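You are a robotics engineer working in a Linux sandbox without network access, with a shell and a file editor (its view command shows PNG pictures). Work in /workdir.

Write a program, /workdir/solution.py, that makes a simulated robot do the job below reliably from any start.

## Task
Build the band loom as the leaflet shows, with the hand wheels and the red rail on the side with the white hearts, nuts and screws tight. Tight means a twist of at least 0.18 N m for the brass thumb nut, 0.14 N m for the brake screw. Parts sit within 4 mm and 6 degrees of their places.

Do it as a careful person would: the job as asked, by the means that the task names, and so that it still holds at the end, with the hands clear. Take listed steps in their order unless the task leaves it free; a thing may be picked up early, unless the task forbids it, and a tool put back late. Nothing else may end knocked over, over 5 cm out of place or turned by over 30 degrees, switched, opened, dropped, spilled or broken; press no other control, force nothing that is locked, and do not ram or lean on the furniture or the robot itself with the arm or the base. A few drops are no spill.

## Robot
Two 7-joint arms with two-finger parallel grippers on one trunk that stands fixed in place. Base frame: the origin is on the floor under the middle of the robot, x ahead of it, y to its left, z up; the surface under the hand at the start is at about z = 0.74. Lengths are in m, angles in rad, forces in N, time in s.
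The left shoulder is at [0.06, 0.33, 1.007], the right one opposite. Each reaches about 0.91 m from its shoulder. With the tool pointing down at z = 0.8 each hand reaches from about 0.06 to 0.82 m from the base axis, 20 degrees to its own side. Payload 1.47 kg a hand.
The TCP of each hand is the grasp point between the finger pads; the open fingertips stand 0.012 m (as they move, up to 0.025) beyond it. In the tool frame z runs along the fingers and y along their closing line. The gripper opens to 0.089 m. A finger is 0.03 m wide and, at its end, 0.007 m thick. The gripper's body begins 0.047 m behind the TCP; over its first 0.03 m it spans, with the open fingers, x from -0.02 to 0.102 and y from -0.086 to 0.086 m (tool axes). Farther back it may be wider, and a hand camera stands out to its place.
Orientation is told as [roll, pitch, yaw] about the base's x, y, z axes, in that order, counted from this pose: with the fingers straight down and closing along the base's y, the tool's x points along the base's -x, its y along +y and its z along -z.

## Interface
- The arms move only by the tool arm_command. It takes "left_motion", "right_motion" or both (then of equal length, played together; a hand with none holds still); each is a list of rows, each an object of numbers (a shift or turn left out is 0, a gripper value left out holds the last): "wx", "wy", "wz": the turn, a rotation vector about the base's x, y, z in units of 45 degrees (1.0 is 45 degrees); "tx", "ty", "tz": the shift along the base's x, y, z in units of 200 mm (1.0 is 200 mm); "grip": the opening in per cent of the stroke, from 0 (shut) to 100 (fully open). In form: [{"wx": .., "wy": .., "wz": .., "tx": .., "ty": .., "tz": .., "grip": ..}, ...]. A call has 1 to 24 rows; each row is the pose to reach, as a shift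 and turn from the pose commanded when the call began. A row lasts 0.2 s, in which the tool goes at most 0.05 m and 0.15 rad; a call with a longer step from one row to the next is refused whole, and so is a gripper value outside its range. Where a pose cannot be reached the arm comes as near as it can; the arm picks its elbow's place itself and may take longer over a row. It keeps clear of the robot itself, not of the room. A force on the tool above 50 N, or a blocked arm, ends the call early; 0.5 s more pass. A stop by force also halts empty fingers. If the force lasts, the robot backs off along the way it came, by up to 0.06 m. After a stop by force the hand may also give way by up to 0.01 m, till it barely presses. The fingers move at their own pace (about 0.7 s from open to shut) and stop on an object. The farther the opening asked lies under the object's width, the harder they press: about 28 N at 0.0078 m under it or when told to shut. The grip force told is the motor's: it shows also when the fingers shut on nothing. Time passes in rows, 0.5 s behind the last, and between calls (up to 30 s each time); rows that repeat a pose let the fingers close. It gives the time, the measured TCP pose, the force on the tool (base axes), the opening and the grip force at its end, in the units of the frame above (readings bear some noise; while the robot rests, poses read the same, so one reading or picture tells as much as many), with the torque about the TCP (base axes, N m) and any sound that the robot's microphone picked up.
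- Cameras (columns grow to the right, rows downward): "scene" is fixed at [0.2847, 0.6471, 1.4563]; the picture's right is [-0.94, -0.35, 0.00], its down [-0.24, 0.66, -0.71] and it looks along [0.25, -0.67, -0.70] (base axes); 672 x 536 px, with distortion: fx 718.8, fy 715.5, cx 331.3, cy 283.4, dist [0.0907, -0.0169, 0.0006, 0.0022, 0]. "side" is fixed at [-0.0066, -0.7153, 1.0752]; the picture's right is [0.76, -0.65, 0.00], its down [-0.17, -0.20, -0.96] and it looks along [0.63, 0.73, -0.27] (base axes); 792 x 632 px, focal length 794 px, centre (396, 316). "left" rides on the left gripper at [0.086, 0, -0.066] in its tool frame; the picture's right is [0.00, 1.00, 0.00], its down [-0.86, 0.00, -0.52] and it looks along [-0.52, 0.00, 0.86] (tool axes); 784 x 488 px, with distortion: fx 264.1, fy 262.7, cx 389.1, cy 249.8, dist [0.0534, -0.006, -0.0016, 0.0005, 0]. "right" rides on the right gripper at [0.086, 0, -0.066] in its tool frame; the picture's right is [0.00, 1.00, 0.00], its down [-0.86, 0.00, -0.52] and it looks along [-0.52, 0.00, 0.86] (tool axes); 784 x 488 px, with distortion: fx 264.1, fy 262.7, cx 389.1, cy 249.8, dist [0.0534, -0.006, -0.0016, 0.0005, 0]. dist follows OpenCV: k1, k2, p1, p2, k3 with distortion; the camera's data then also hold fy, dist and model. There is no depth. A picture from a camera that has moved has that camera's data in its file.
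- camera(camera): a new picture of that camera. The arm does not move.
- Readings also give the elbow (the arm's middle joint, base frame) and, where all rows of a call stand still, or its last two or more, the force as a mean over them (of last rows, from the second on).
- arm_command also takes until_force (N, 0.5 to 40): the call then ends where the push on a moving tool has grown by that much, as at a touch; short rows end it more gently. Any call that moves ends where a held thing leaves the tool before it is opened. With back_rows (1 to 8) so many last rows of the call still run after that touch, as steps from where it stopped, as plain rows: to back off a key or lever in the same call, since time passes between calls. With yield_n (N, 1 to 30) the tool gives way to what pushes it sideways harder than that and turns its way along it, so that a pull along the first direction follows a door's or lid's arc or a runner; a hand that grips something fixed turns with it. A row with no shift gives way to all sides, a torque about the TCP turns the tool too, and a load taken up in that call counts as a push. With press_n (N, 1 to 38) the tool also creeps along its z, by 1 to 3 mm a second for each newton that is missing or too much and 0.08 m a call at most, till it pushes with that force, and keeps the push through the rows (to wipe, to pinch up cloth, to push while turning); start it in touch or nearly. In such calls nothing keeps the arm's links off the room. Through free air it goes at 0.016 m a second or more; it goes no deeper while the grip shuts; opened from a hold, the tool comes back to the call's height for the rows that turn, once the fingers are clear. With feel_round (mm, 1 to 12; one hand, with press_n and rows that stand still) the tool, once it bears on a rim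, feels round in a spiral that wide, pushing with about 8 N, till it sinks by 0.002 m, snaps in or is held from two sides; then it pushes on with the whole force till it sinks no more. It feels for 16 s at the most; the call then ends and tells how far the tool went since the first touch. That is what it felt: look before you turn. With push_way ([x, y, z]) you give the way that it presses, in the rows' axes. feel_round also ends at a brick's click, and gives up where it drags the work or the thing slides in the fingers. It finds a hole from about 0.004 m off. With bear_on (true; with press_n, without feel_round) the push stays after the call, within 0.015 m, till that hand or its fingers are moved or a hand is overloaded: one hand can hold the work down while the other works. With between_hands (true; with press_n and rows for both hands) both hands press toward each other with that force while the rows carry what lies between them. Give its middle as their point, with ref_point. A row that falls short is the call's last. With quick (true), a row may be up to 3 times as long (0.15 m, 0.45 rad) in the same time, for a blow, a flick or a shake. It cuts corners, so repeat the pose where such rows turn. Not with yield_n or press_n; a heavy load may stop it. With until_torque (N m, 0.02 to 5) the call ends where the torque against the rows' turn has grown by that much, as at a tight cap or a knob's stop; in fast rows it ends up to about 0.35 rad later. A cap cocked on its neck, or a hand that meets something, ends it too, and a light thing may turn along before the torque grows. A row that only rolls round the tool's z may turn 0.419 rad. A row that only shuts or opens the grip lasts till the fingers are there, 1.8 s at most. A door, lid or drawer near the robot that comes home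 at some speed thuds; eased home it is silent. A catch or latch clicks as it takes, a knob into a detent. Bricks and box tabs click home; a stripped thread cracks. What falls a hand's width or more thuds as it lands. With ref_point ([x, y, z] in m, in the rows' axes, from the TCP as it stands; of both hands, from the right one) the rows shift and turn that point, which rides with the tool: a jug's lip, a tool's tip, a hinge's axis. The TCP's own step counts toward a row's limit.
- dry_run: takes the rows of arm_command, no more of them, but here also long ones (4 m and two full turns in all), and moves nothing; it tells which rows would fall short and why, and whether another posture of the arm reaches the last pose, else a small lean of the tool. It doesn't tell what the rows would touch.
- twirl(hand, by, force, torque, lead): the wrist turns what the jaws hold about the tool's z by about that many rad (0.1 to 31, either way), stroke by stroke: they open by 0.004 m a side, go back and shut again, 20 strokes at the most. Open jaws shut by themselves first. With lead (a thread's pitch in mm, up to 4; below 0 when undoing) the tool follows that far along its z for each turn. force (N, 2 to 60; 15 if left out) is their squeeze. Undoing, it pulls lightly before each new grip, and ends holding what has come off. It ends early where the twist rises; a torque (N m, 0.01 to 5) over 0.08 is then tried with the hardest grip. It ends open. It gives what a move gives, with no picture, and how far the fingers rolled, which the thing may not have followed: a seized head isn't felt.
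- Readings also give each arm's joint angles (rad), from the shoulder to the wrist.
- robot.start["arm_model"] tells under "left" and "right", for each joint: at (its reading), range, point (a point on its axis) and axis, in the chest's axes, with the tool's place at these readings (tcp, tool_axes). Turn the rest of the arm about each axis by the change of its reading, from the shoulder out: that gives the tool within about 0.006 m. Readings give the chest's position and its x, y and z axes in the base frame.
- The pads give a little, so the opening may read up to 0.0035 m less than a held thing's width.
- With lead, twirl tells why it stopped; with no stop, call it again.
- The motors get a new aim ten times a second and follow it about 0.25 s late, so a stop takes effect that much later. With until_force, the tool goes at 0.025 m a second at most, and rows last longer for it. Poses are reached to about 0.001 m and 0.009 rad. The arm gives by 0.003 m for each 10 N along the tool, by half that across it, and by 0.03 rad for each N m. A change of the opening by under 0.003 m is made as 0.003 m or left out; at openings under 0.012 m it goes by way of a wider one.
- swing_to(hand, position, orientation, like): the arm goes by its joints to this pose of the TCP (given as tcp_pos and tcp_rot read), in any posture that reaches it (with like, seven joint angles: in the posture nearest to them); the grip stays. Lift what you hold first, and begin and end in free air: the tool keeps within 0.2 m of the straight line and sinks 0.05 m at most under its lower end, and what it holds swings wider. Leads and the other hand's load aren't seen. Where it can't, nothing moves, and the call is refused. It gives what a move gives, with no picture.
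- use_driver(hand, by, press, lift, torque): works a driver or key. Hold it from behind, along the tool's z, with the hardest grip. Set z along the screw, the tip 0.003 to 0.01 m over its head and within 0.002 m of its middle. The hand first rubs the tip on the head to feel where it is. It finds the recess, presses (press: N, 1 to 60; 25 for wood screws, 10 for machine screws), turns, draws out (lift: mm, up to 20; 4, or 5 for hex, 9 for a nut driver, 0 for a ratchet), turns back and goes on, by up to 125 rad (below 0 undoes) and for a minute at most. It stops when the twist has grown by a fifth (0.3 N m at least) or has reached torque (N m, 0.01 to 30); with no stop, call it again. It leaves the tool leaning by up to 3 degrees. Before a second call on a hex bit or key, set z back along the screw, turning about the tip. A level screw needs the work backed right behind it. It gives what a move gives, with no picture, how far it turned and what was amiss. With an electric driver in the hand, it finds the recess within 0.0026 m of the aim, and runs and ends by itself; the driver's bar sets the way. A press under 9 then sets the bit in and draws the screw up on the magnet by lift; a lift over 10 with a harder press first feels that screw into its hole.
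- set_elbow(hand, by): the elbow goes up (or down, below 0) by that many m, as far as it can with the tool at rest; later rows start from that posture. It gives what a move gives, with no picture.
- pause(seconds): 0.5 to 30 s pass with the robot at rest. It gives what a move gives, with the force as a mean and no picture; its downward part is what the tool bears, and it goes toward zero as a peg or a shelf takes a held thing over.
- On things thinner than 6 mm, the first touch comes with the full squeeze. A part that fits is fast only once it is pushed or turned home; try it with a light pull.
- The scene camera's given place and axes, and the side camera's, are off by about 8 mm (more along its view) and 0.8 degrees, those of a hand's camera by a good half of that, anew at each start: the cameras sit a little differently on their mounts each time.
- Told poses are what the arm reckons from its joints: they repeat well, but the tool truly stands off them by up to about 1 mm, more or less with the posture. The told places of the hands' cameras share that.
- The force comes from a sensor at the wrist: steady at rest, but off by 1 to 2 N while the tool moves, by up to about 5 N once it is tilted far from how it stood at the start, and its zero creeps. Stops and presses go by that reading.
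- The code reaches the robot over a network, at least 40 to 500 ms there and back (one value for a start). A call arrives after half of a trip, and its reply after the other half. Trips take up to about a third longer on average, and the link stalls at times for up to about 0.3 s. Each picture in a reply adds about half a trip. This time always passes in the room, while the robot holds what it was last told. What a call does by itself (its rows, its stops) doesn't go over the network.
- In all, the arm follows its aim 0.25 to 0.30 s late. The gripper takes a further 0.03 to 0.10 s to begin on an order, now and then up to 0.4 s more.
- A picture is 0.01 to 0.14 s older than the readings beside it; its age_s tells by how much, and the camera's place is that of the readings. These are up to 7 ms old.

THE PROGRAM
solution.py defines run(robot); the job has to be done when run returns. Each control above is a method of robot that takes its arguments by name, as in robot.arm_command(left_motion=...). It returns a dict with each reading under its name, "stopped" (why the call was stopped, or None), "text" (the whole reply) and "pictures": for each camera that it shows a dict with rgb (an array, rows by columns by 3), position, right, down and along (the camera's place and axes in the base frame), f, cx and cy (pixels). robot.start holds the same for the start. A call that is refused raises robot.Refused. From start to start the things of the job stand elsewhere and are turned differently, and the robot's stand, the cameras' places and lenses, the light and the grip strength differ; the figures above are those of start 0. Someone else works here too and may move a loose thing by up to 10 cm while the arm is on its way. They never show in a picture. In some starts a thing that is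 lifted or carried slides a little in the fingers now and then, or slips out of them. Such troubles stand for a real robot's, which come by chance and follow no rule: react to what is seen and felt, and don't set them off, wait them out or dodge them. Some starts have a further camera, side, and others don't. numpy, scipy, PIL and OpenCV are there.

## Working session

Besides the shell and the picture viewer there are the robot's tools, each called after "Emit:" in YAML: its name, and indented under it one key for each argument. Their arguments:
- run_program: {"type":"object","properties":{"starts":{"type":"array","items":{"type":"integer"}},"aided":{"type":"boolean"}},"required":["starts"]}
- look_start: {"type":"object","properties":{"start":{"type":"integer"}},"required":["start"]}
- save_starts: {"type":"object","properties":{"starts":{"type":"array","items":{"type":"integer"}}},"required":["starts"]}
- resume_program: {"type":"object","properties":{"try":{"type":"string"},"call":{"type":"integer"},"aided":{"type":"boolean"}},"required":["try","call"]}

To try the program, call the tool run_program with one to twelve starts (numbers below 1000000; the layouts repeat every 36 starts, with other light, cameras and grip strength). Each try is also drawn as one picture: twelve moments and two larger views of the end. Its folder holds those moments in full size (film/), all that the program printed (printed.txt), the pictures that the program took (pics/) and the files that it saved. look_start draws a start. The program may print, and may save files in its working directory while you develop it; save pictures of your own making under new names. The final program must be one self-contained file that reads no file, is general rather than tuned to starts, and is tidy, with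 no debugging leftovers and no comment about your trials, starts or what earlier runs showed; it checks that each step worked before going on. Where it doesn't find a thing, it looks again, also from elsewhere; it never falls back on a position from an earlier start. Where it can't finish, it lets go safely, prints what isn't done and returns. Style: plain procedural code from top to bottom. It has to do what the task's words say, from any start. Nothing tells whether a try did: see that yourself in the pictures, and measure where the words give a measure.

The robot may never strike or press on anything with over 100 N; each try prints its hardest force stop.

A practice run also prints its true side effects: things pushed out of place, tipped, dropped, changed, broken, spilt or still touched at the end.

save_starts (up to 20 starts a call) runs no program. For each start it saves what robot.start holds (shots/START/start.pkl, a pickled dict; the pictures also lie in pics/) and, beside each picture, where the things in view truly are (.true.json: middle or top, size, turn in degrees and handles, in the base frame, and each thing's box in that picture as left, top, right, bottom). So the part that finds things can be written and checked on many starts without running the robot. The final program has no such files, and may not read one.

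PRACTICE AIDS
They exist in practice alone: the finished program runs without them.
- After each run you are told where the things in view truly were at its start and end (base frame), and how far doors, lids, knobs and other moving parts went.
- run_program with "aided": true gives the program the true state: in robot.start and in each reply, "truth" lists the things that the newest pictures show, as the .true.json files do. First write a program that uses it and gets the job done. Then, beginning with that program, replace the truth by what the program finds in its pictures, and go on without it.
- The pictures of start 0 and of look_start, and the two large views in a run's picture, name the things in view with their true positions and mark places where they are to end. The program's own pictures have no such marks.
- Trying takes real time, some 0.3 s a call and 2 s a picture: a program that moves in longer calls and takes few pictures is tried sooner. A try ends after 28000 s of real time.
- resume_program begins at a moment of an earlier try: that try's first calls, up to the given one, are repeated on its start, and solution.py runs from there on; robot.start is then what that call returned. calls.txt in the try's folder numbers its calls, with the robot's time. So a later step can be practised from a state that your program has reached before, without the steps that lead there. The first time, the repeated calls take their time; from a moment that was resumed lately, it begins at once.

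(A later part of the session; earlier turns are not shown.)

```bash
cd /workdir; ls -la . dev src runs; cat src/a_head.py
```

```text
.:
total 36
drwxr-xr-x  8 agent agent 4096 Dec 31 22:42 .
drwxr-xr-x 22 root  root  4096 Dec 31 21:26 ..
drwxr-xr-x  3 agent agent 4096 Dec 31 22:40 dev
drwxr-xr-x  2 agent agent 4096 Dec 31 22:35 pics
drwxr-xr-x  6 agent agent 4096 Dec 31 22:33 runs
drwxr-xr-x 42 agent agent 4096 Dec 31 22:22 shots
-rw-r--r--  1 agent agent 1277 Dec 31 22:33 solution.py
drwxr-xr-x  2 agent agent 4096 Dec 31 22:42 src
drwxr-xr-x  3 agent agent 4096 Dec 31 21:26 start0

dev:
total 68
drwxr-xr-x 3 agent agent 4096 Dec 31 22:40 .
drwxr-xr-x 8 agent agent 4096 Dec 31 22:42 ..
drwxr-xr-x 2 agent agent 4096 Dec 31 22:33 __pycache__
-rw-r--r-- 1 agent agent 1973 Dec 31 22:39 c1.py
-rw-r--r-- 1 agent agent 3805 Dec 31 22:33 ex.py
-rw-r--r-- 1 agent agent  176 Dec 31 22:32 he0r.npy
-rw-r--r-- 1 agent agent  176 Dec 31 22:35 he9l.npy
-rw-r--r-- 1 agent agent  194 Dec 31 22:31 m1.py
-rw-r--r-- 1 agent agent  961 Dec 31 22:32 m2.py
-rw-r--r-- 1 agent agent  500 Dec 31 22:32 m3.py
-rw-r--r-- 1 agent agent  263 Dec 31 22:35 m4.py
-rw-r--r-- 1 agent agent  886 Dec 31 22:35 m5.py
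-rw-r--r-- 1 agent agent  609 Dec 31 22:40 m6.py
-rw-r--r-- 1 agent agent 4819 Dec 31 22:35 meas.py
-rw-r--r-- 1 agent agent  243 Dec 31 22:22 truth.py
-rw-r--r-- 1 agent agent  694 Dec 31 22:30 viz.py

runs:
total 24
drwxr-xr-x 6 agent agent 4096 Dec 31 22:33 .
drwxr-xr-x 8 agent agent 4096 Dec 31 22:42 ..
drwxr-xr-x 4 agent agent 4096 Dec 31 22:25 003_start0
drwxr-xr-x 4 agent agent 4096 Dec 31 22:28 004_start0
drwxr-xr-x 4 agent agent 4096 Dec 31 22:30 005_start0
drwxr-xr-x 4 agent agent 4096 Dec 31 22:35 006_start9

src:
total 36
drwxr-xr-x 2 agent agent 4096 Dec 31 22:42 .
drwxr-xr-x 8 agent agent 4096 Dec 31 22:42 ..
-rw-r--r-- 1 agent agent 4601 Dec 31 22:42 a_head.py
-rw-r--r-- 1 agent agent 7452 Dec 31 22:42 b_model.py
-rw-r--r-- 1 agent agent 9491 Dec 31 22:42 c_arm.py
"""Builds the band loom of the leaflet with two arms and their hand cameras.

Every thing is a small solid model.  The models are found in the pictures by their colours and edges,
and the same models serve to plan grips and paths that touch nothing.  Poses are 4 x 4 matrices.
"""
import itertools

import cv2
import numpy as np
from scipy.spatial.transform import Rotation

MM = 0.001
X, Y, Z = np.eye(3)
HANDS = ("left", "right")
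TABLE_Z, MAT_Z, BASE_Z = 0.740, 0.748, 0.770
FULL_GAP = 0.089
TOOL_AT_ZERO = np.diag([-1.0, 1.0, -1.0])
CAMERA_AT = np.array([0.0865, 0.0, -0.0657])
CAMERA_AXES = np.array([[0.0, -0.8559, -0.5171], [1.0, 0.0, 0.0], [0.0, -0.5171, 0.8559]])

# Solids in mm: boxes (x0, x1, y0, y1, z0, z1) and drums along z (radius, z0, z1, x, y).
# Marks on their faces: holes (radius, z, x, y) and pits (x0, x1, y0, y1, z).
RAIL_BOXES = [(-128, 128, -9, 9, -3, 9), (-116, -104, -9, 9, -9, -3), (104, 116, -9, 9, -9, -3)]
BEAM_DRUMS = [(19.5, -86.5, -80.5, 0, 0), (6, -80.5, 76.5, 0, 0), (15, -59.5, 55.5, 0, 0)]
SHAPES = {
    "base": dict(
        colour="blue", boxes=[(-90, 90, -150, 150, -22, 0)], drums=[(3, 0, 90, -68, 0), (3, 0, 90, 68, 0)],
        pits=[(x - 9.4, x + 9.4, y - 16.4, y + 16.4, 0) for x in (-68, 68) for y in (-110, 110)]
        + [(x - 18.4, x + 18.4, -16.4, 16.4, 0) for x in (-59, 59)]),
    "mat": dict(colour="green", boxes=[(-180, 180, -425, 425, -8, 0)]),
    "leaflet": dict(colour="white", boxes=[(-1, 1, -210, 210, -148, 148)]),
    "cradle": dict(colour="wood", boxes=[(x - 9, x + 9, *rest) for x in (-68, 68) for rest in (
        (-16, 16, -18, -2), (-16, -6.6, -2, 18), (6.6, 16, -2, 18))]),
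    "heddle stand": dict(colour="wood", boxes=[(-14, 14, -58, 58, -9, 9)]),
    "screw block": dict(colour="wood", boxes=[(-46, 46, -14, 14, -12, 12)],
                        holes=[(3.7, 12, -28, 0), (3.7, 12, 28, 0)]),
    "notched post": dict(colour="wood", boxes=[(-16, 16, -9, 9, -34, 14), (-16, -6.6, -9, 9, 14, 34),
                                               (6.6, 16, -9, 9, 14, 34)]),
    "grooved post": dict(colour="wood", boxes=[(-16, 16, -10, 18, -34, 34), (-16, -3.7, -18, -10, -34, 34),
                                               (3.7, 16, -18, -10, -34, 34)],
                         holes=[(4, -34, 0, 9), (4, 34, 0, 9)]),
    "warp beam": dict(colour="striped", drums=BEAM_DRUMS + [(19.5, -47, 43, 0, 0)]),
    "cloth beam": dict(colour="cream", drums=BEAM_DRUMS + [(16, -47, 43, 0, 0)]),
    "red rail": dict(colour="red", boxes=RAIL_BOXES, holes=[(3.8, 9, 0, 0), (3.8, -3, 0, 0)]),
    "blue rail": dict(colour="blue", boxes=RAIL_BOXES, holes=[(3.8, 9, 0, 0), (3.8, -3, 0, 0)]),
    "washer": dict(colour="brown", drums=[(12, -4, 4, 0, 0)], holes=[(4, -4, 0, 0), (4, 4, 0, 0)]),
    "nut": dict(colour="brass", drums=[(13, -7, 7, 0, 0)], holes=[(3.5, -7, 0, 0), (3.5, 7, 0, 0)]),
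    "screw": dict(colour="black", drums=[(13, 6, 16, 0, 0), (2.8, -16, 6, 0, 0)]),
    "heddle": dict(colour="orange", boxes=[(-3, 3, -48, 48, -45, 32), (-6, 6, -32, 32, 28, 45)]),
}

S = {}


class Trouble(Exception):
    """A step did not go as planned."""


# ---------------------------------------------------------------- poses

def turn(axis, degrees):
    """Rotation matrices about an axis, for one angle or many."""
    return Rotation.from_rotvec(np.radians(degrees)[..., None] * np.asarray(axis, float)).as_matrix()


def rotvec(R):
    return Rotation.from_matrix(R).as_rotvec()


def pose(p=(0, 0, 0), R=np.eye(3)):
    p, R = np.asarray(p, float), np.asarray(R, float)
    T = np.zeros(np.broadcast_shapes(p.shape[:-1], R.shape[:-2]) + (4, 4))
    T[..., :3, :3], T[..., :3, 3], T[..., 3, 3] = R, p, 1
    return T


def inverse(T):
    R = np.swapaxes(T[..., :3, :3], -1, -2)
    return pose(-np.einsum("...ij,...j->...i", R, T[..., :3, 3]), R)


def shifted(T, shift):
    return pose(T[..., :3, 3] + shift, T[..., :3, :3])


def nudged(T, step):
    """The pose shifted by step[:3] and turned about its own origin by step[3:], in base axes."""
    return pose(T[:3, 3] + step[:3], Rotation.from_rotvec(step[3:]).as_matrix() @ T[:3, :3])


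def step_between(A, B):
    return np.r_[B[:3, 3] - A[:3, 3], rotvec(B[:3, :3] @ A[:3, :3].T)]


def apply(T, points):
    return np.asarray(points) @ T[:3, :3].T + T[:3, 3]


def length(v):
    return np.linalg.norm(v, axis=-1)


def unit(v):
    return v / np.maximum(length(v), 1e-9)[..., None]


def sphere_points(n):
    k = np.arange(n) + 0.5
    z, a = 1 - 2 * k / n, k * np.pi * (3 - 5 ** 0.5)
    return np.c_[np.sqrt(1 - z * z) * np.cos(a), np.sqrt(1 - z * z) * np.sin(a), z]
```

```bash
cd /workdir; cat src/b_model.py; cat src/c_arm.py
```

```text
# ---------------------------------------------------------------- solid models

def inside(model, points):
    """Which points lie in the model's solids."""
    p = points[:, None]
    hit = ((p > model["boxes"][:, 0]) & (p < model["boxes"][:, 1])).all(2).any(1)
    r, z0, z1, x, y = model["drums"].T
    return hit | ((np.hypot(p[..., 0] - x, p[..., 1] - y) < r) & (p[..., 2] > z0) & (p[..., 2] < z1)).any(1)


def blocked(model, points, eye, margin):
    """Which sight lines from the points to the eye pass through the model, grown by the margin."""
    p, d = points[:, None], (eye - points)[:, None] + 1e-9
    a, b = (model["boxes"][:, 0] - margin - p) / d, (model["boxes"][:, 1] + margin - p) / d
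    hit = (np.maximum(np.minimum(a, b).max(2), 0) < np.minimum(np.maximum(a, b).min(2), 1)).any(1)
    if len(model["drums"]):
        r, z0, z1, x, y = model["drums"].T
        px, py, flat = p[..., 0] - x, p[..., 1] - y, d[..., 0] ** 2 + d[..., 1] ** 2
        middle = -(px * d[..., 0] + py * d[..., 1]) / flat
        half = np.sqrt(np.maximum(middle ** 2 - (px * px + py * py - (r + margin) ** 2) / flat, 0))
        a, b = (z0 - margin - p[..., 2]) / d[..., 2], (z1 + margin - p[..., 2]) / d[..., 2]
        enter = np.maximum(np.maximum(np.minimum(a, b), middle - half), 0)
        hit |= (enter < np.minimum(np.minimum(np.maximum(a, b), middle + half), 1)).any(1)
    return hit


def line_samples(a, b, spacing):
    """Rows of point and tangent along a line."""
    n = max(int(round(length(b - a) / spacing)), 1)
    return np.c_[a + (b - a) * (np.arange(n)[:, None] + 0.5) / n, np.tile(unit(b - a), (n, 1))]


def ring_samples(r, z, x, y, spacing):
    n = max(int(2 * np.pi * r / spacing), 10)
    a = np.arange(n) * 2 * np.pi / n
    return np.c_[x + r * np.cos(a), y + r * np.sin(a), np.full(n, z), -np.sin(a), np.cos(a), np.zeros(n)]


def solid(boxes=(), drums=()):
    """Boxes and drums in mm as a model, with a box round each drum for the clearance tests."""
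    boxes = np.array(boxes, float).reshape(-1, 3, 2).transpose(0, 2, 1) * MM
    drums = np.array(drums, float).reshape(-1, 5) * MM
    hulls = np.array(list(boxes) + [[[x - r, y - r, z0], [x + r, y + r, z1]] for r, z0, z1, x, y in drums])
    return dict(boxes=boxes, drums=drums, hulls=hulls)


def make_model(shape):
    """The solids of a shape, points on its edges and points in its body."""
    model = solid(shape.get("boxes", ()), shape.get("drums", ()))
    low, high = model["hulls"][:, 0].min(0), model["hulls"][:, 1].max(0)
    size = length(high - low)
    spacing = np.clip(size / 22, 2.5 * MM, 7 * MM)
    edges = [ring_samples(r, z, x, y, spacing) for r, z0, z1, x, y in model["drums"] for z in (z0, z1)]
    for box in model["boxes"]:
        for axis, i, j in itertools.product(range(3), (0, 1), (0, 1)):
            ends = np.tile(box[np.roll([0, i, j], axis), range(3)], (2, 1))
            ends[:, axis] = box[:, axis]
            edges.append(line_samples(*ends, spacing))
    edges = np.vstack(edges)
    level = np.abs(edges[:, 5:]) < 0.5
    u = np.where(level, Z, X)
    v = np.cross(edges[:, 3:], u)
    filled = sum(inside(model, edges[:, :3] + 0.2 * MM * (a * u + b * v)) for a in (-1, 1) for b in (-1, 1))
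    edges = [edges[filled % 2 == 1]]
    edges += [ring_samples(*np.array(hole) * MM, spacing) for hole in shape.get("holes", ())]
    for x0, x1, y0, y1, z in shape.get("pits", ()):
        corners = np.array([(x0, y0, z), (x1, y0, z), (x1, y1, z), (x0, y1, z)]) * MM
        edges += [line_samples(corners[k - 1], corners[k], 4 * MM) for k in range(4)]
    body = low + (high - low) * np.random.default_rng(0).uniform(0.06, 0.94, (600, 3))
    return dict(model, edges=np.vstack(edges), body=body[inside(model, body)][:60], size=size, spacing=spacing,
                colour=shape["colour"])


def visible_edges(model, eye):
    """The edge and outline points that show from an eye given in the model's frame."""
    edges = [model["edges"]]
    for r, z0, z1, x, y in model["drums"]:
        away = np.hypot(eye[0] - x, eye[1] - y)
        if away > 1.5 * r:
            for a in np.arctan2(eye[1] - y, eye[0] - x) + np.array([-1, 1]) * np.arccos(r / away):
                foot = np.array([x + r * np.cos(a), y + r * np.sin(a), z0])
                edges.append(line_samples(foot, foot + Z * (z1 - z0), model["spacing"]))
    edges = np.vstack(edges)
    return edges[~blocked(model, edges[:, :3], eye, -0.1 * MM)]


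def outline_table(model):
    """For each of many viewing directions, 40 of the edge points that show."""
    if "table" not in model:
        rows = [visible_edges(model, 0.4 * way) for way in S["ways"]]
        model["table"] = np.array([e[np.linspace(0, len(e) - 1, 40).astype(int)] for e in rows], np.float32)
    return model["table"]


def lowest(model, R):
    """How far the model reaches below its origin, for one orientation or many."""
    up = R[..., 2, :][..., None, :]
    middle, half = model["boxes"].mean(1), np.diff(model["boxes"], axis=1)[:, 0] / 2
    r, z0, z1, x, y = model["drums"].T
    boxes = (np.abs(up) * half - up * middle).sum(-1)
    drums = (r * np.hypot(up[..., 0], up[..., 1]) - np.minimum(up[..., 2] * z0, up[..., 2] * z1)
             - up[..., 0] * x - up[..., 1] * y)
    return np.concatenate([boxes, drums], -1).max(-1)


def tip_reach(gap):
    """How far the fingertips stand beyond the TCP at an opening."""
    return np.sqrt(0.055 ** 2 - (0.0355 - (FULL_GAP - gap) / 2) ** 2) - 0.030


def hand_model(gap):
    """Fingers, links, body, camera and wrist in the tool frame; the first four boxes are the fingers."""
    g, e = gap / 2 / MM, tip_reach(gap) / MM
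    side = [(15, g, g + 7, e - 12, e), (16, g, g + 16, e - 42, e - 9), (15, g, g + 28, e - 60, e - 40),
            (13, 20, g + 52, -90, e - 56)]
    boxes = [(-x, x, *sorted((s * y0, s * y1)), z0, z1) for x, y0, y1, z0, z1 in side for s in (-1, 1)]
    return solid(boxes + [(-31, 31, -55, 55, -160, -47), (68, 112, -16, 16, -100, -52), (30, 80, -8, 8, -130, -80),
                          (-58, -30, -17, 17, -123, -77), (-45, 45, -50, 50, -300, -150)])


def placed_boxes(model, T):
    """Frames and half sizes of a model's boxes at one pose or many."""
    frames = T[..., None, :, :] @ pose(model["hulls"].mean(1))
    return frames, np.broadcast_to(np.diff(model["hulls"], axis=1)[:, 0] / 2, frames.shape[:-2] + (3,))


def gaps(boxes, others, far=0.03):
    """The free distance from each of the boxes to the nearest of the others, up to far."""
    frames, halves = boxes[0].reshape(-1, 4, 4), boxes[1].reshape(-1, 3)
    result = np.full(len(frames), far)
    for frame, half in zip(*others):
        t = (frames[:, :3, 3] - frame[:3, 3]) @ frame[:3, :3]
        near = np.flatnonzero(length(np.maximum(np.abs(t) - half, 0)) - length(halves) < far)
        if not len(near):
            continue
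        axes = np.swapaxes(frames[near, :3, :3], 1, 2) @ frame[:3, :3]
        crossed = np.cross(axes[:, :, None], np.eye(3)).reshape(-1, 9, 3)
        ways = np.concatenate([axes, np.broadcast_to(np.eye(3), axes.shape), crossed], 1)
        apart = (np.abs(ways @ t[near, :, None]) - np.abs(ways @ np.swapaxes(axes, 1, 2)) @ halves[near, :, None]
                 )[..., 0] - np.abs(ways) @ half
        apart = np.where(length(ways) > 0.05, apart / np.maximum(length(ways), 0.05), -1)
        result[near] = np.minimum(result[near], apart.max(1))
    return result.reshape(boxes[0].shape[:-2])


# ---------------------------------------------------------------- the arms

def arm_poses(hand, joints):
    """Tool poses, joint places and joint axes for rows of joint angles."""
    arm = S["arms"][hand]
    R, t = np.tile(np.eye(3), (len(joints), 1, 1)), np.tile(S["chest"], (len(joints), 1))
    places, axes = [], []
    for axis, point, angle in zip(unit(np.array(arm["axis"])), np.array(arm["point"]), (joints - arm["at"]).T):
        places.append(R @ point + t)
        axes.append(R @ axis)
        K = np.cross(np.eye(3), axis)
        R = R @ (np.eye(3) + np.sin(angle)[:, None, None] * K + (1 - np.cos(angle))[:, None, None] * K @ K)
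        t = places[-1] - R @ point
    return pose(R @ arm["tcp"] + t, R @ np.array(arm["tool_axes"]).T), np.stack(places, 1), np.stack(axes, 1)


def shoulder(hand):
    return S["chest"] + S["arms"][hand]["point"][0]


def solve_arm(hand, T):
    """Elbow-up joint angles that come nearest to each tool pose, and by how much they miss it."""
    sense = np.sign(S["arms"][hand]["axis"][0][2])
    wrist = T[:, :3, 3] - 0.15 * T[:, :3, 2] - shoulder(hand)
    bearing = np.arctan2(wrist[:, 1], wrist[:, 0])
    joints = np.tile([0, 0.2, 0, 1.8, 0, 1.2, 0], (len(T), 1))
    joints[:, 0] = sense * bearing
    joints[:, 6] = sense * (bearing - np.arctan2(-T[:, 0, 1], T[:, 1, 1]) + np.pi)
    low, high = np.array([[-2.8, -1.2, 0, 0.68, -1.9, 0.25, -9], [2.8, 1.6, 0, 3.0, 1.9, 2.8, 9]])
    for _ in range(14):
        now, places, axes = arm_poses(hand, joints)
        error = np.c_[T[:, :3, 3] - now[:, :3, 3], 0.3 * rotvec(T[:, :3, :3] @ np.swapaxes(now[:, :3, :3], 1, 2))]
        J = np.concatenate([np.cross(axes, now[:, None, :3, 3] - places), 0.3 * axes], 2)
        pull = (J @ error[..., None])[..., 0]
        J[((joints <= low) & (pull <= 0)) | ((joints >= high) & (pull >= 0))] = 0
        step = (J @ np.linalg.solve(np.swapaxes(J, 1, 2) @ J + 2e-4 * np.eye(6), error[..., None]))[..., 0]
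        joints = np.clip(joints + step / np.maximum(np.abs(step).max(1, keepdims=True) / 0.5, 1), low, high)
    joints[:, 6] = (joints[:, 6] + np.pi) % (2 * np.pi) - np.pi
    return joints, length(error)


def in_reach(hand, T):
    """Joint angles for tool poses, and which of them are reached with room to spare at the wrist."""
    joints, miss = solve_arm(hand, T)
    return joints, (miss < 1 * MM) & (np.abs(joints[:, 6]) < 2.75)


def forearm_boxes(hand, joints):
    places = arm_poses(hand, joints)[1]
    along = places[:, 4] - places[:, 3]
    side = unit(np.cross(Z, along) + 1e-6)
    frames = pose(places[:, 3] + along / 2, np.stack([unit(along), side, np.cross(unit(along), side)], 2))
    return frames, np.c_[length(along) / 2 + 0.06, np.tile([0.085, 0.065], (len(joints), 1))]


def obstacles(without=()):
    """The boxes of all known things and of the robot's columns."""
    parts = [placed_boxes(S["models"][t["kind"]], t["pose"]) for t in S["things"]
             if t["kind"] != "mat" and t["pose"] is not None and not any(t is w for w in without)]
    parts += [placed_boxes(solid([(-75, 75, -75, 75, -270, 70)]), pose(shoulder(hand))) for hand in HANDS]
    return np.concatenate([p[0] for p in parts]), np.concatenate([p[1] for p in parts])


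def floors():
    parts = [placed_boxes(solid([(-2000, 2000, -2000, 2000, -200, 0)]), pose(TABLE_Z * Z))]
    parts += [placed_boxes(S["models"]["mat"], t["pose"]) for t in every("mat")]
    return np.concatenate([p[0] for p in parts]), np.concatenate([p[1] for p in parts])


def hand_room(T, gap, around):
    """The least free room of the hand at tool poses; the fingers may come closer to things than its body."""
    boxes = placed_boxes(hand_model(gap), T)
    spare = np.where(np.arange(boxes[0].shape[-3]) < 4, 0, 3 * MM)
    to_floor = gaps(boxes, floors()) - 2 * spare
    return np.minimum(gaps(boxes, around) - spare, np.where(to_floor > 1 * MM, 1, to_floor - 1 * MM)).min(-1)


def every(kind):
    return [t for t in S["things"] if t["kind"] == kind and t["pose"] is not None]


def tool_pose(hand):
    reading = S["reading"]
    return pose(reading[hand + "_tcp_pos"], Rotation.from_euler("xyz", reading[hand + "_tcp_rot"]).as_matrix()
                @ TOOL_AT_ZERO)


def finger_gap(hand):
    return S["reading"][hand + "_finger_gap"]


def command(control, **arguments):
    """Calls one of the robot's controls and keeps its readings."""
    reply = getattr(S["robot"], control)(**arguments)
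    if "left_tcp_pos" in reply:
        S["reading"] = reply
    return reply


def rows_from(start, poses):
    steps = [step_between(start, T) / np.repeat([0.2, np.pi / 4], 3) for T in poses]
    return [dict(zip(("tx", "ty", "tz", "wx", "wy", "wz"), map(float, step))) for step in steps]


def move(hand, goals, gap=None, pace=1.0, rest=0, **options):
    """Moves in straight lines through the goals; tells why the move was stopped, if it was."""
    path, last = [], S["aim"][hand]
    for goal in np.reshape(goals, (-1, 4, 4)):
        step = step_between(last, goal)
        n = int(max(length(step[:3]) / 0.048, length(step[3:]) / 0.145) / pace) + 1
        path += [nudged(last, step * (k + 1) / n) for k in range(n)]
        last = goal
    path += [last] * rest
    for first in range(0, len(path), 20):
        rows = rows_from(S["aim"][hand], path[first:first + 20])
        if gap is not None:
            rows = [dict(row, grip=float(np.clip(100 * gap / FULL_GAP, 0, 100))) for row in rows]
        stopped = command("arm_command", **{hand + "_motion": rows}, **options)["stopped"]
        S["aim"][hand] = path[first:first + 20][-1]
        miss = step_between(S["aim"][hand], tool_pose(hand))
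        if stopped or length(miss[:3]) > 4 * MM or length(miss[3:]) > 0.03:
            S["aim"][hand] = tool_pose(hand)
            return stopped or "fell short"
    return None


def grip(hand, gap):
    move(hand, S["aim"][hand], gap=gap)


def natural_joints(hand):
    """The arm's joint angles with the elbow up, at the pose it has."""
    joints = solve_arm(hand, S["aim"][hand][None])[0][0]
    joints[6] += 2 * np.pi * np.round((S["reading"][hand + "_joint angles"][6] - joints[6]) / (2 * np.pi))
    return joints


def swing(hand, T):
    """Goes to a pose in free air and takes up the elbow-up posture there."""
    command("swing_to", hand=hand, position=T[:3, 3].tolist(), like=solve_arm(hand, T[None])[0][0].tolist(),
            orientation=Rotation.from_matrix(T[:3, :3] @ TOOL_AT_ZERO).as_euler("xyz").tolist())
    S["aim"][hand] = T


def free_path(hand, goal, gap):
    """The lowest free path to the goal: up, across by the joints, and down."""
    start, held = S["aim"][hand], S["held"][hand]
    around = obstacles()
    first, last = natural_joints(hand), solve_arm(hand, goal[None])[0][0]
    best = (-1, None)
    for height in (0, 0.82, 0.85, 0.88, 0.91, 0.94, 0.97, 1.01, 1.06, 1.12):
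        raised = np.array([shifted(T, Z * max(height - T[2, 3], 0)) for T in (start, goal)])
        knots = [first, *solve_arm(hand, raised)[0], last]
        knots[1][6] += 2 * np.pi * np.round((first[6] - knots[1][6]) / (2 * np.pi))
        knots[2][6] += 2 * np.pi * np.round((last[6] - knots[2][6]) / (2 * np.pi))
        legs = [a + (b - a) * np.linspace(0, 1, int(np.abs(b - a).max() / 0.025) + 2)[1:, None]
                for a, b in zip(knots, knots[1:])]
        joints = np.vstack(legs)
        path = arm_poses(hand, joints)[0]
        room = np.minimum(hand_room(path, gap, around), gaps(forearm_boxes(hand, joints), around))
        room = np.minimum(room, gaps(placed_boxes(hand_model(gap), path), floors()).min(1))
        if held:
            boxes = placed_boxes(S["models"][held["kind"]], path @ held["in_hand"])
            room = np.minimum(room, np.minimum(gaps(boxes, around), gaps(boxes, floors())).min(1))
        from_ends = np.minimum(length(path[:, :2, 3] - start[:2, 3]), length(path[:, :2, 3] - goal[:2, 3]))
        need = np.clip(min(room[0], room[-1]) - 2 * MM + from_ends / 3, -1, 0.018)
        if (room - need).min() > best[0]:
            best = ((room - need).min(), path)
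        if best[0] >= 0:
            break
    if best[0] < -8 * MM:
        raise Trouble("no free path")
    kept = [start]
    for T, following in zip(best[1], best[1][1:]):
        step = step_between(kept[-1], following)
        bend = unit(T[:3, 3] - kept[-1][:3, 3]) @ unit(following[:3, 3] - T[:3, 3])
        if length(step[:3]) > 0.047 or length(step[3:]) > 0.14 or (bend < 0.8 and length(step[:3]) > 0.015):
            kept.append(T)
    return np.array(kept[1:] + [goal])


def park_pose(hand):
    side = np.sign(shoulder(hand)[1])
    return pose((0.33, side * 0.52, 1.06), turn(Z, 180 + side * 35) @ TOOL_AT_ZERO)


def travel(hand, goal, gap=None, rest=1):
    """Takes the hand to a pose through free air, with the other hand out of the way."""
    for other in HANDS:
        if other != hand and length(S["aim"][other][:3, 3] - park_pose(other)[:3, 3]) > 0.02:
            cross(other, park_pose(other), None, 0)
    cross(hand, goal, gap, rest)


def cross(hand, goal, gap, rest):
    for _ in range(2):
        if abs(S["reading"][hand + "_joint angles"][2]) > 0.45:
            command("set_elbow", hand=hand, by=0.1)
        path = free_path(hand, goal, max(finger_gap(hand), gap or 0))
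        stopped = move(hand, path, gap=gap, rest=rest)
        if stopped != "fell short":
            break
    if stopped:
        raise Trouble(f"the {hand} hand was stopped on its way: {stopped}")
```

```bash
cd /workdir; cat dev/ex.py dev/meas.py dev/viz.py dev/truth.py; cat solution.py
```

```text
import numpy as np, time, os, sys, pickle
from scipy.spatial.transform import Rotation as Rot
R0=np.diag([-1.,1.,-1.])
S={'shots':[]}
def RPY(rpy): return Rot.from_euler('xyz',rpy,degrees=True).as_matrix()@R0
def pose(r,h):
    return np.array(r[h+'_tcp_pos']), Rot.from_euler('xyz',r[h+'_tcp_rot']).as_matrix()@R0
def init(robot):
    S['robot']=robot; S['r']=robot.start
    for h in('left','right'): S[h]=pose(robot.start,h)
def log(*a):
    with open("log.txt","a") as f: print(*a,file=f)
def rep(tag,h,r):
    p,R=pose(r,h); pc,Rc=S[h]
    log(f"{tag} {h[0]} t={r['time']} p={np.round(p,4).tolist()} dp={np.round((p-pc)*1000,1).tolist()} dr={np.round(np.degrees(Rot.from_matrix(R@Rc.T).as_rotvec()),2).tolist()} F={r[h+'_contact_force']} T={r[h+'_wrist_torque']} gap={r[h+'_finger_gap']} gf={r[h+'_grasp_force']} stop={r['stopped']}")
def move(h,p,rpy,grip=None,hold=1,step=0.045,sync=False,**kw):
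    robot=S['robot']
    Rb=RPY(rpy) if np.ndim(rpy)==1 else rpy
    p=np.array(p,float)
    while True:
        p0,Ra=S[h]
        d=p-p0; w=Rot.from_matrix(Rb@Ra.T).as_rotvec()
        n=int(max(np.linalg.norm(d)/step,np.linalg.norm(w)/0.14))+1
        ks=(list(range(1,n+1))+[n]*hold)
        last=len(ks)<=24; ks=ks[:24]
        rows=[]
        for i in ks:
            t=d*i/n/0.2; v=w*i/n/(np.pi/4)
            row=dict(tx=t[0],ty=t[1],tz=t[2],wx=v[0],wy=v[1],wz=v[2])
            if grip is not None: row['grip']=grip/0.089*100
            rows.append(row)
        r=robot.arm_command(**{h+'_motion':rows},**kw)
        S['r']=r
        S[h]=(p0+d*ks[-1]/n, Rot.from_rotvec(w*ks[-1]/n).as_matrix()@Ra)
        rep('move',h,r)
        if r['stopped'] or sync:
            S[h]=pose(r,h); return r
        if last or ks[-1]==n: return r
def shot(c):
    r=S['robot'].camera(camera=c); p=r['pictures'][c]
    p['cam']=c; p['reading']={k:v for k,v in S['r'].items() if k not in('pictures','truth','text')}; p['truth']=r.get('truth')
    S['shots'].append(p); return p
def save(): pickle.dump(S['shots'],open('shots.pkl','wb'))
def rodr(a,t):
    K=np.array([[0,-a[2],a[1]],[a[2],0,-a[0]],[-a[1],a[0],0]]); return np.eye(3)+np.sin(t)*K+(1-np.cos(t))*K@K
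def fk(h,q):
    m=S['robot'].start['arm_model'][h] if 'model' not in S else S['model'][h]
    R=np.eye(3); t=np.array([0,0,1.007]); pts=[];ax=[]
    for a,p,d in zip(m['axis'],m['point'],np.array(q)-m['at']):
        a=np.array(a)/np.linalg.norm(a); p=np.array(p)
        pts.append(R@p+t); ax.append(R@a)
        Q=rodr(a,d); t=t+R@(p-Q@p); R=R@Q
    return R@np.array(m['tcp'])+t, R@np.array(m['tool_axes']).T, np.array(pts), np.array(ax)
def ik(h,p,R,q0=None):
    m=S['robot'].start['arm_model'][h] if 'model' not in S else S['model'][h]
    sg=-1 if h=='left' else 1
    sh=np.array(m['point'][0]); w=np.array(p)-R[:,2]*0.15
    az=np.arctan2(w[1]-sh[1],w[0]-sh[0])
    yaw=np.arctan2(R[1,0],R[0,0])
    j7=(-sg*(yaw-az)*1+np.pi)%(2*np.pi)-np.pi
    best=None
    for j in (j7,-j7):
        q=np.array([sg*az,0.2,0,1.6,0,1.3,j]) if q0 is None else np.array(q0)
        for it in range(60):
            P,Q,pts,ax=fk(h,q)
            e=np.r_[p-P,Rot.from_matrix(R@Q.T).as_rotvec()*0.3]
            J=np.r_[np.cross(ax,P-pts).T,ax.T*0.3]; J[:,2]=0
            if np.linalg.norm(e)<1e-4: break
            dq=J.T@np.linalg.solve(J@J.T+1e-4*np.eye(6),e); q=q+dq/max(1,np.abs(dq).max()/0.4)
        q[6]=(q[6]+np.pi)%(2*np.pi)-np.pi
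        if np.linalg.norm(e)<1e-3: return q
    return None
def swing(h,p,rpy):
    R=RPY(rpy) if np.ndim(rpy)==1 else rpy
    q=ik(h,np.array(p),R)
    r=S['robot'].swing_to(hand=h,position=list(map(float,p)),orientation=Rot.from_matrix(R@R0).as_euler('xyz').tolist(),like=q.tolist())
    S['r']=r; S[h]=(np.array(p,float),R); rep('swing',h,r); log('   want',np.round(q,2),'got',r[h+'_joint angles']); return r
import numpy as np,cv2,pickle
from scipy.spatial.transform import Rotation as Rot
from scipy.optimize import least_squares
from viz import sheet
def cam(p,he=None):
    R=np.array([p['right'],p['down'],p['along']]); u,_,vt=np.linalg.svd(R); R=u@vt; c=np.array(p['position'])
    if he is not None:
        c=c+R.T@he[3:]; R=Rot.from_rotvec(he[:3]).as_matrix()@R
    return R,c
def proj(p,P,he=None):
    R,c=cam(p,he); Q=(P-c)@R.T
    x,y=Q[...,0]/Q[...,2],Q[...,1]/Q[...,2]; k=p.get('dist',np.zeros(5)); r2=x*x+y*y; g=1+k[0]*r2+k[1]*r2*r2
    return np.stack([p['f']*(x*g+2*k[2]*x*y+k[3]*(r2+2*x*x))+p['cx'],p.get('fy',p['f'])*(y*g+k[2]*(r2+2*y*y)+2*k[3]*x*y)+p['cy']],-1)
def rect(p,O,U,V,w,h,he=None):
    u,v=np.meshgrid(np.arange(w),np.arange(h))
    uv=proj(p,np.array(O)+u[...,None]*np.array(U)+v[...,None]*np.array(V),he).astype(np.float32)
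    return cv2.remap(p['rgb'],uv[...,0],uv[...,1],cv2.INTER_CUBIC)
def seg(a,b,n=8,m=0.15):
    a,b=np.array(a,float),np.array(b,float); t=np.linspace(m,1-m,n)[:,None]
    return np.c_[a+(b-a)*t,np.tile((b-a)/np.linalg.norm(b-a),(n,1))]
def rectangle(cx,cy,w,h,z,n=8):
    c=[(cx-w/2,cy-h/2,z),(cx+w/2,cy-h/2,z),(cx+w/2,cy+h/2,z),(cx-w/2,cy+h/2,z)]
    return np.vstack([seg(c[i],c[(i+1)%4],n) for i in range(4)])
def circle(c,r,n=16,u=(1,0,0),v=(0,1,0)):
    t=np.arange(n)[:,None]*2*np.pi/n; u,v=np.array(u),np.array(v)
    return np.c_[np.array(c)+r*(np.cos(t)*u+np.sin(t)*v),-np.sin(t)*u+np.cos(t)*v]
def find(p,E,he,rad):
    if 'f32' not in p: p['f32']=cv2.GaussianBlur(p['rgb'].astype(np.float32),(0,0),0.6)
    uv=proj(p,E[:,:3],he); t=proj(p,E[:,:3]+E[:,3:]*1e-3,he)-uv; t/=np.linalg.norm(t,axis=1)[:,None]; n=np.c_[-t[:,1],t[:,0]]
    s=np.arange(-rad-1,rad+1.01,0.25); pr=0
    for k in(-1,0,1):
        g=(uv[:,None]+n[:,None]*s[None,:,None]+t[:,None]*k).astype(np.float32)
        pr=pr+cv2.remap(p['f32'],g[...,0],g[...,1],cv2.INTER_CUBIC)/3
    d=np.linalg.norm(pr[:,4:]-pr[:,:-4],axis=2); s=s[2:-2]
    i=np.clip(np.argmax(d*np.exp(-0.5*(s/rad/1.2)**2),1),1,len(s)-2); k=np.arange(len(E))
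    for _ in range(4): i=np.clip(i+np.where(d[k,i+1]>d[k,i],1,np.where(d[k,i-1]>d[k,i],-1,0)),1,len(s)-2)
    a,b,c=d[k,i-1],d[k,i],d[k,i+1]; off=s[i]+0.25*np.clip(0.5*(a-c)/np.minimum(a-2*b+c,-1e-6),-1,1)
    R,cc=cam(p,he); z=(E[:,:3]-cc)@R[2]
    H,W=p['rgb'].shape[:2]
    ok=(b>5)&(np.abs(off)<rad)&(uv[:,0]>8)&(uv[:,0]<W-8)&(uv[:,1]>8)&(uv[:,1]<H-8)&(z>0.35*np.linalg.norm(E[:,:3]-cc,axis=1))
    return uv+n*off[:,None],n,ok
def fit(views,model,x0,hefun,rads=(8,5,3,2,1.5),prior=None,vis=None):
    x=np.array(x0,float)
    for rad in rads:
        E=model(x); M=[find(p,E,hefun(x),rad) for p in views]
        if vis: M=[(a,n,ok&vis(p,E,hefun(x))) for p,(a,n,ok) in zip(views,M)]
        def res(y):
            E=model(y); r=[(((proj(p,E[:,:3],hefun(y))-a)*n).sum(1))[ok] for p,(a,n,ok) in zip(views,M)]
            return np.concatenate(r+([prior(y)] if prior else []))
        o=least_squares(res,x,loss='cauchy',f_scale=max(0.4,rad/5),x_scale=1e-3,max_nfev=15); x=o.x
    print('n',len(o.fun),'med',np.median(np.abs(o.fun)).round(3))
    return x
def draw(p,E,he,sc=3,pad=25,crop=True):
    uv=proj(p,E[:,:3],he); H,W=p['rgb'].shape[:2]
    lo=np.clip(uv.min(0)-pad,0,[W-10,H-10]).astype(int); hi=np.clip(uv.max(0)+pad,lo+10,[W,H]).astype(int)
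    im=p['rgb'][lo[1]:hi[1],lo[0]:hi[0]]
    if sc is None: sc=500/max(im.shape[:2])
    im=cv2.resize(im,None,fx=sc,fy=sc,interpolation=cv2.INTER_CUBIC)
    for q in (uv-lo+0.5)*sc-0.5:
        if np.abs(q).max()<5000: cv2.circle(im,(int(round(q[0])),int(round(q[1]))),1,(255,0,255),-1)
    return im
def nofinger(p,E,he):
    uv=proj(p,E[:,:3],he)
    if 'fm' not in p:
        g=cv2.GaussianBlur(p['rgb'],(0,0),1).astype(int); m=((g.max(2)<70)&(g.max(2)-g.min(2)<14)).astype(np.uint8); m[:270]=0
        m=cv2.morphologyEx(m,cv2.MORPH_OPEN,np.ones((9,9))); p['fm']=cv2.dilate(m,np.ones((13,13)))
    i=np.clip(np.nan_to_num(uv),0,[783,487]).astype(int); return p['fm'][i[:,1],i[:,0]]==0
def grid(p,O,U,V,w,h,he,res=0.0002):
    """rectify onto a plane; O is the centre, w,h in mm; ticks each 10 mm"""
    U,V=np.array(U,float),np.array(V,float); W,H=int(w*1e-3/res),int(h*1e-3/res)
    im=rect(p,np.array(O)-U*W/2*res-V*H/2*res,U*res,V*res,W,H,he); ov=im.copy()
    for k in range(-30,31):
        a=int(round(W/2+k*0.01/res)); b=int(round(H/2+k*0.01/res)); c=(255,255,0) if k else (255,0,255)
        cv2.line(ov,(a,0),(a,H),c,1); cv2.line(ov,(0,b),(W,b),c,1)
    return cv2.addWeighted(im,0.7,ov,0.3,0)
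def basemodel(bx,by,bz,yaw):
    E=[rectangle(0,0,.18,.3,0,20)]+[rectangle(a*.068,b*.11,.0188,.0328,0,5) for a in(-1,1) for b in(-1,1)]+[rectangle(a*.059,0,.037,.033,0,5) for a in(-1,1)]
    E=np.vstack(E); R=Rot.from_rotvec([0,0,yaw]).as_matrix()
    return np.c_[E[:,:3]@R.T+[bx,by,bz],E[:,3:]@R.T]
import cv2,numpy as np,pickle
def sheet(ims,path,cols=3,scale=1.0,labels=None):
    ims=[cv2.resize(np.ascontiguousarray(i),None,fx=scale,fy=scale,interpolation=cv2.INTER_CUBIC if scale>1 else cv2.INTER_AREA) for i in ims]
    h=max(i.shape[0] for i in ims); w=max(i.shape[1] for i in ims)
    rows=(len(ims)+cols-1)//cols
    W=np.zeros((rows*h,cols*w,3),np.uint8)
    for k,i in enumerate(ims):
        if i.ndim==2: i=np.dstack([i]*3)
        i=np.ascontiguousarray(np.clip(i,0,255).astype(np.uint8))
        cv2.putText(i,str(labels[k] if labels else k),(4,16),0,0.55,(255,255,0),1)
        W[k//cols*h:k//cols*h+i.shape[0],k%cols*w:k%cols*w+i.shape[1]]=i
    cv2.imwrite(path,W[...,::-1])
import json,glob,pickle
def truth(s):
    T={}
    for f in glob.glob(f'/workdir/shots/{s}/pics/*.true.json'):
        for t in json.load(open(f))['things']:
            T[(t['name'],tuple(t['centre']))]=t
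    return [T[k] for k in sorted(T)]
import sys; sys.path.insert(0,'/workdir/dev')
from ex import *
def go(h,p,rpy,c=None,**k):
    r=move(h,p,rpy,hold=2,**k); shot(c or h)
def run(robot):
    init(robot)
    move('right',[0.3,-0.45,1.05],[0,0,0])
    h='left'
    swing(h,[0.5,0.1,1.0],[0,0,90])
    go(h,[0.5,0.03,0.95],[0,0,90])
    go(h,[0.5,-0.01,0.95],[0,25,90])
    go(h,[0.5,0.03,0.95],[0,25,180])
    go(h,[0.5,0.03,0.95],[0,0,230])
    go(h,[0.5,0.07,0.95],[0,25,270])
    go(h,[0.6,0.3,0.95],[0,0,270])
    go(h,[0.70,0.30,0.82],[0,0,270])
    go(h,[0.70,0.30,0.80],[0,-25,270])
    go(h,[0.70,0.42,0.80],[0,-25,270])
    go(h,[0.68,0.42,0.80],[0,0,270])
    go(h,[0.6,0.35,0.90],[0,0,270])
    go(h,[0.53,0.33,0.85],[0,0,270])
    go(h,[0.53,0.33,0.85],[0,0,180])
    go(h,[0.53,0.33,0.85],[0,0,90])
    go(h,[0.53,0.33,0.85],[0,-20,90])
    go(h,[0.53,0.33,0.85],[0,-20,130])
    go(h,[0.45,0.1,1.0],[0,0,90])
    swing('right',[0.45,-0.1,1.05],[0,-55,90])
    shot('right'); shot('side'); shot('scene')
    for y in (135,180): 
        go(h,[0.45,0.1,1.0],[0,0,y],'right'); shot('side')
    go(h,[0.45,0.1,1.0],[0,0,180],'right',grip=0.03); shot('side')
    go(h,[0.45,0.1,1.0],[0,0,270],'right',grip=0.03); shot('side')
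    go(h,[0.45,0.1,1.0],[0,0,270],'right',grip=0.089); shot('side')
    save()
```

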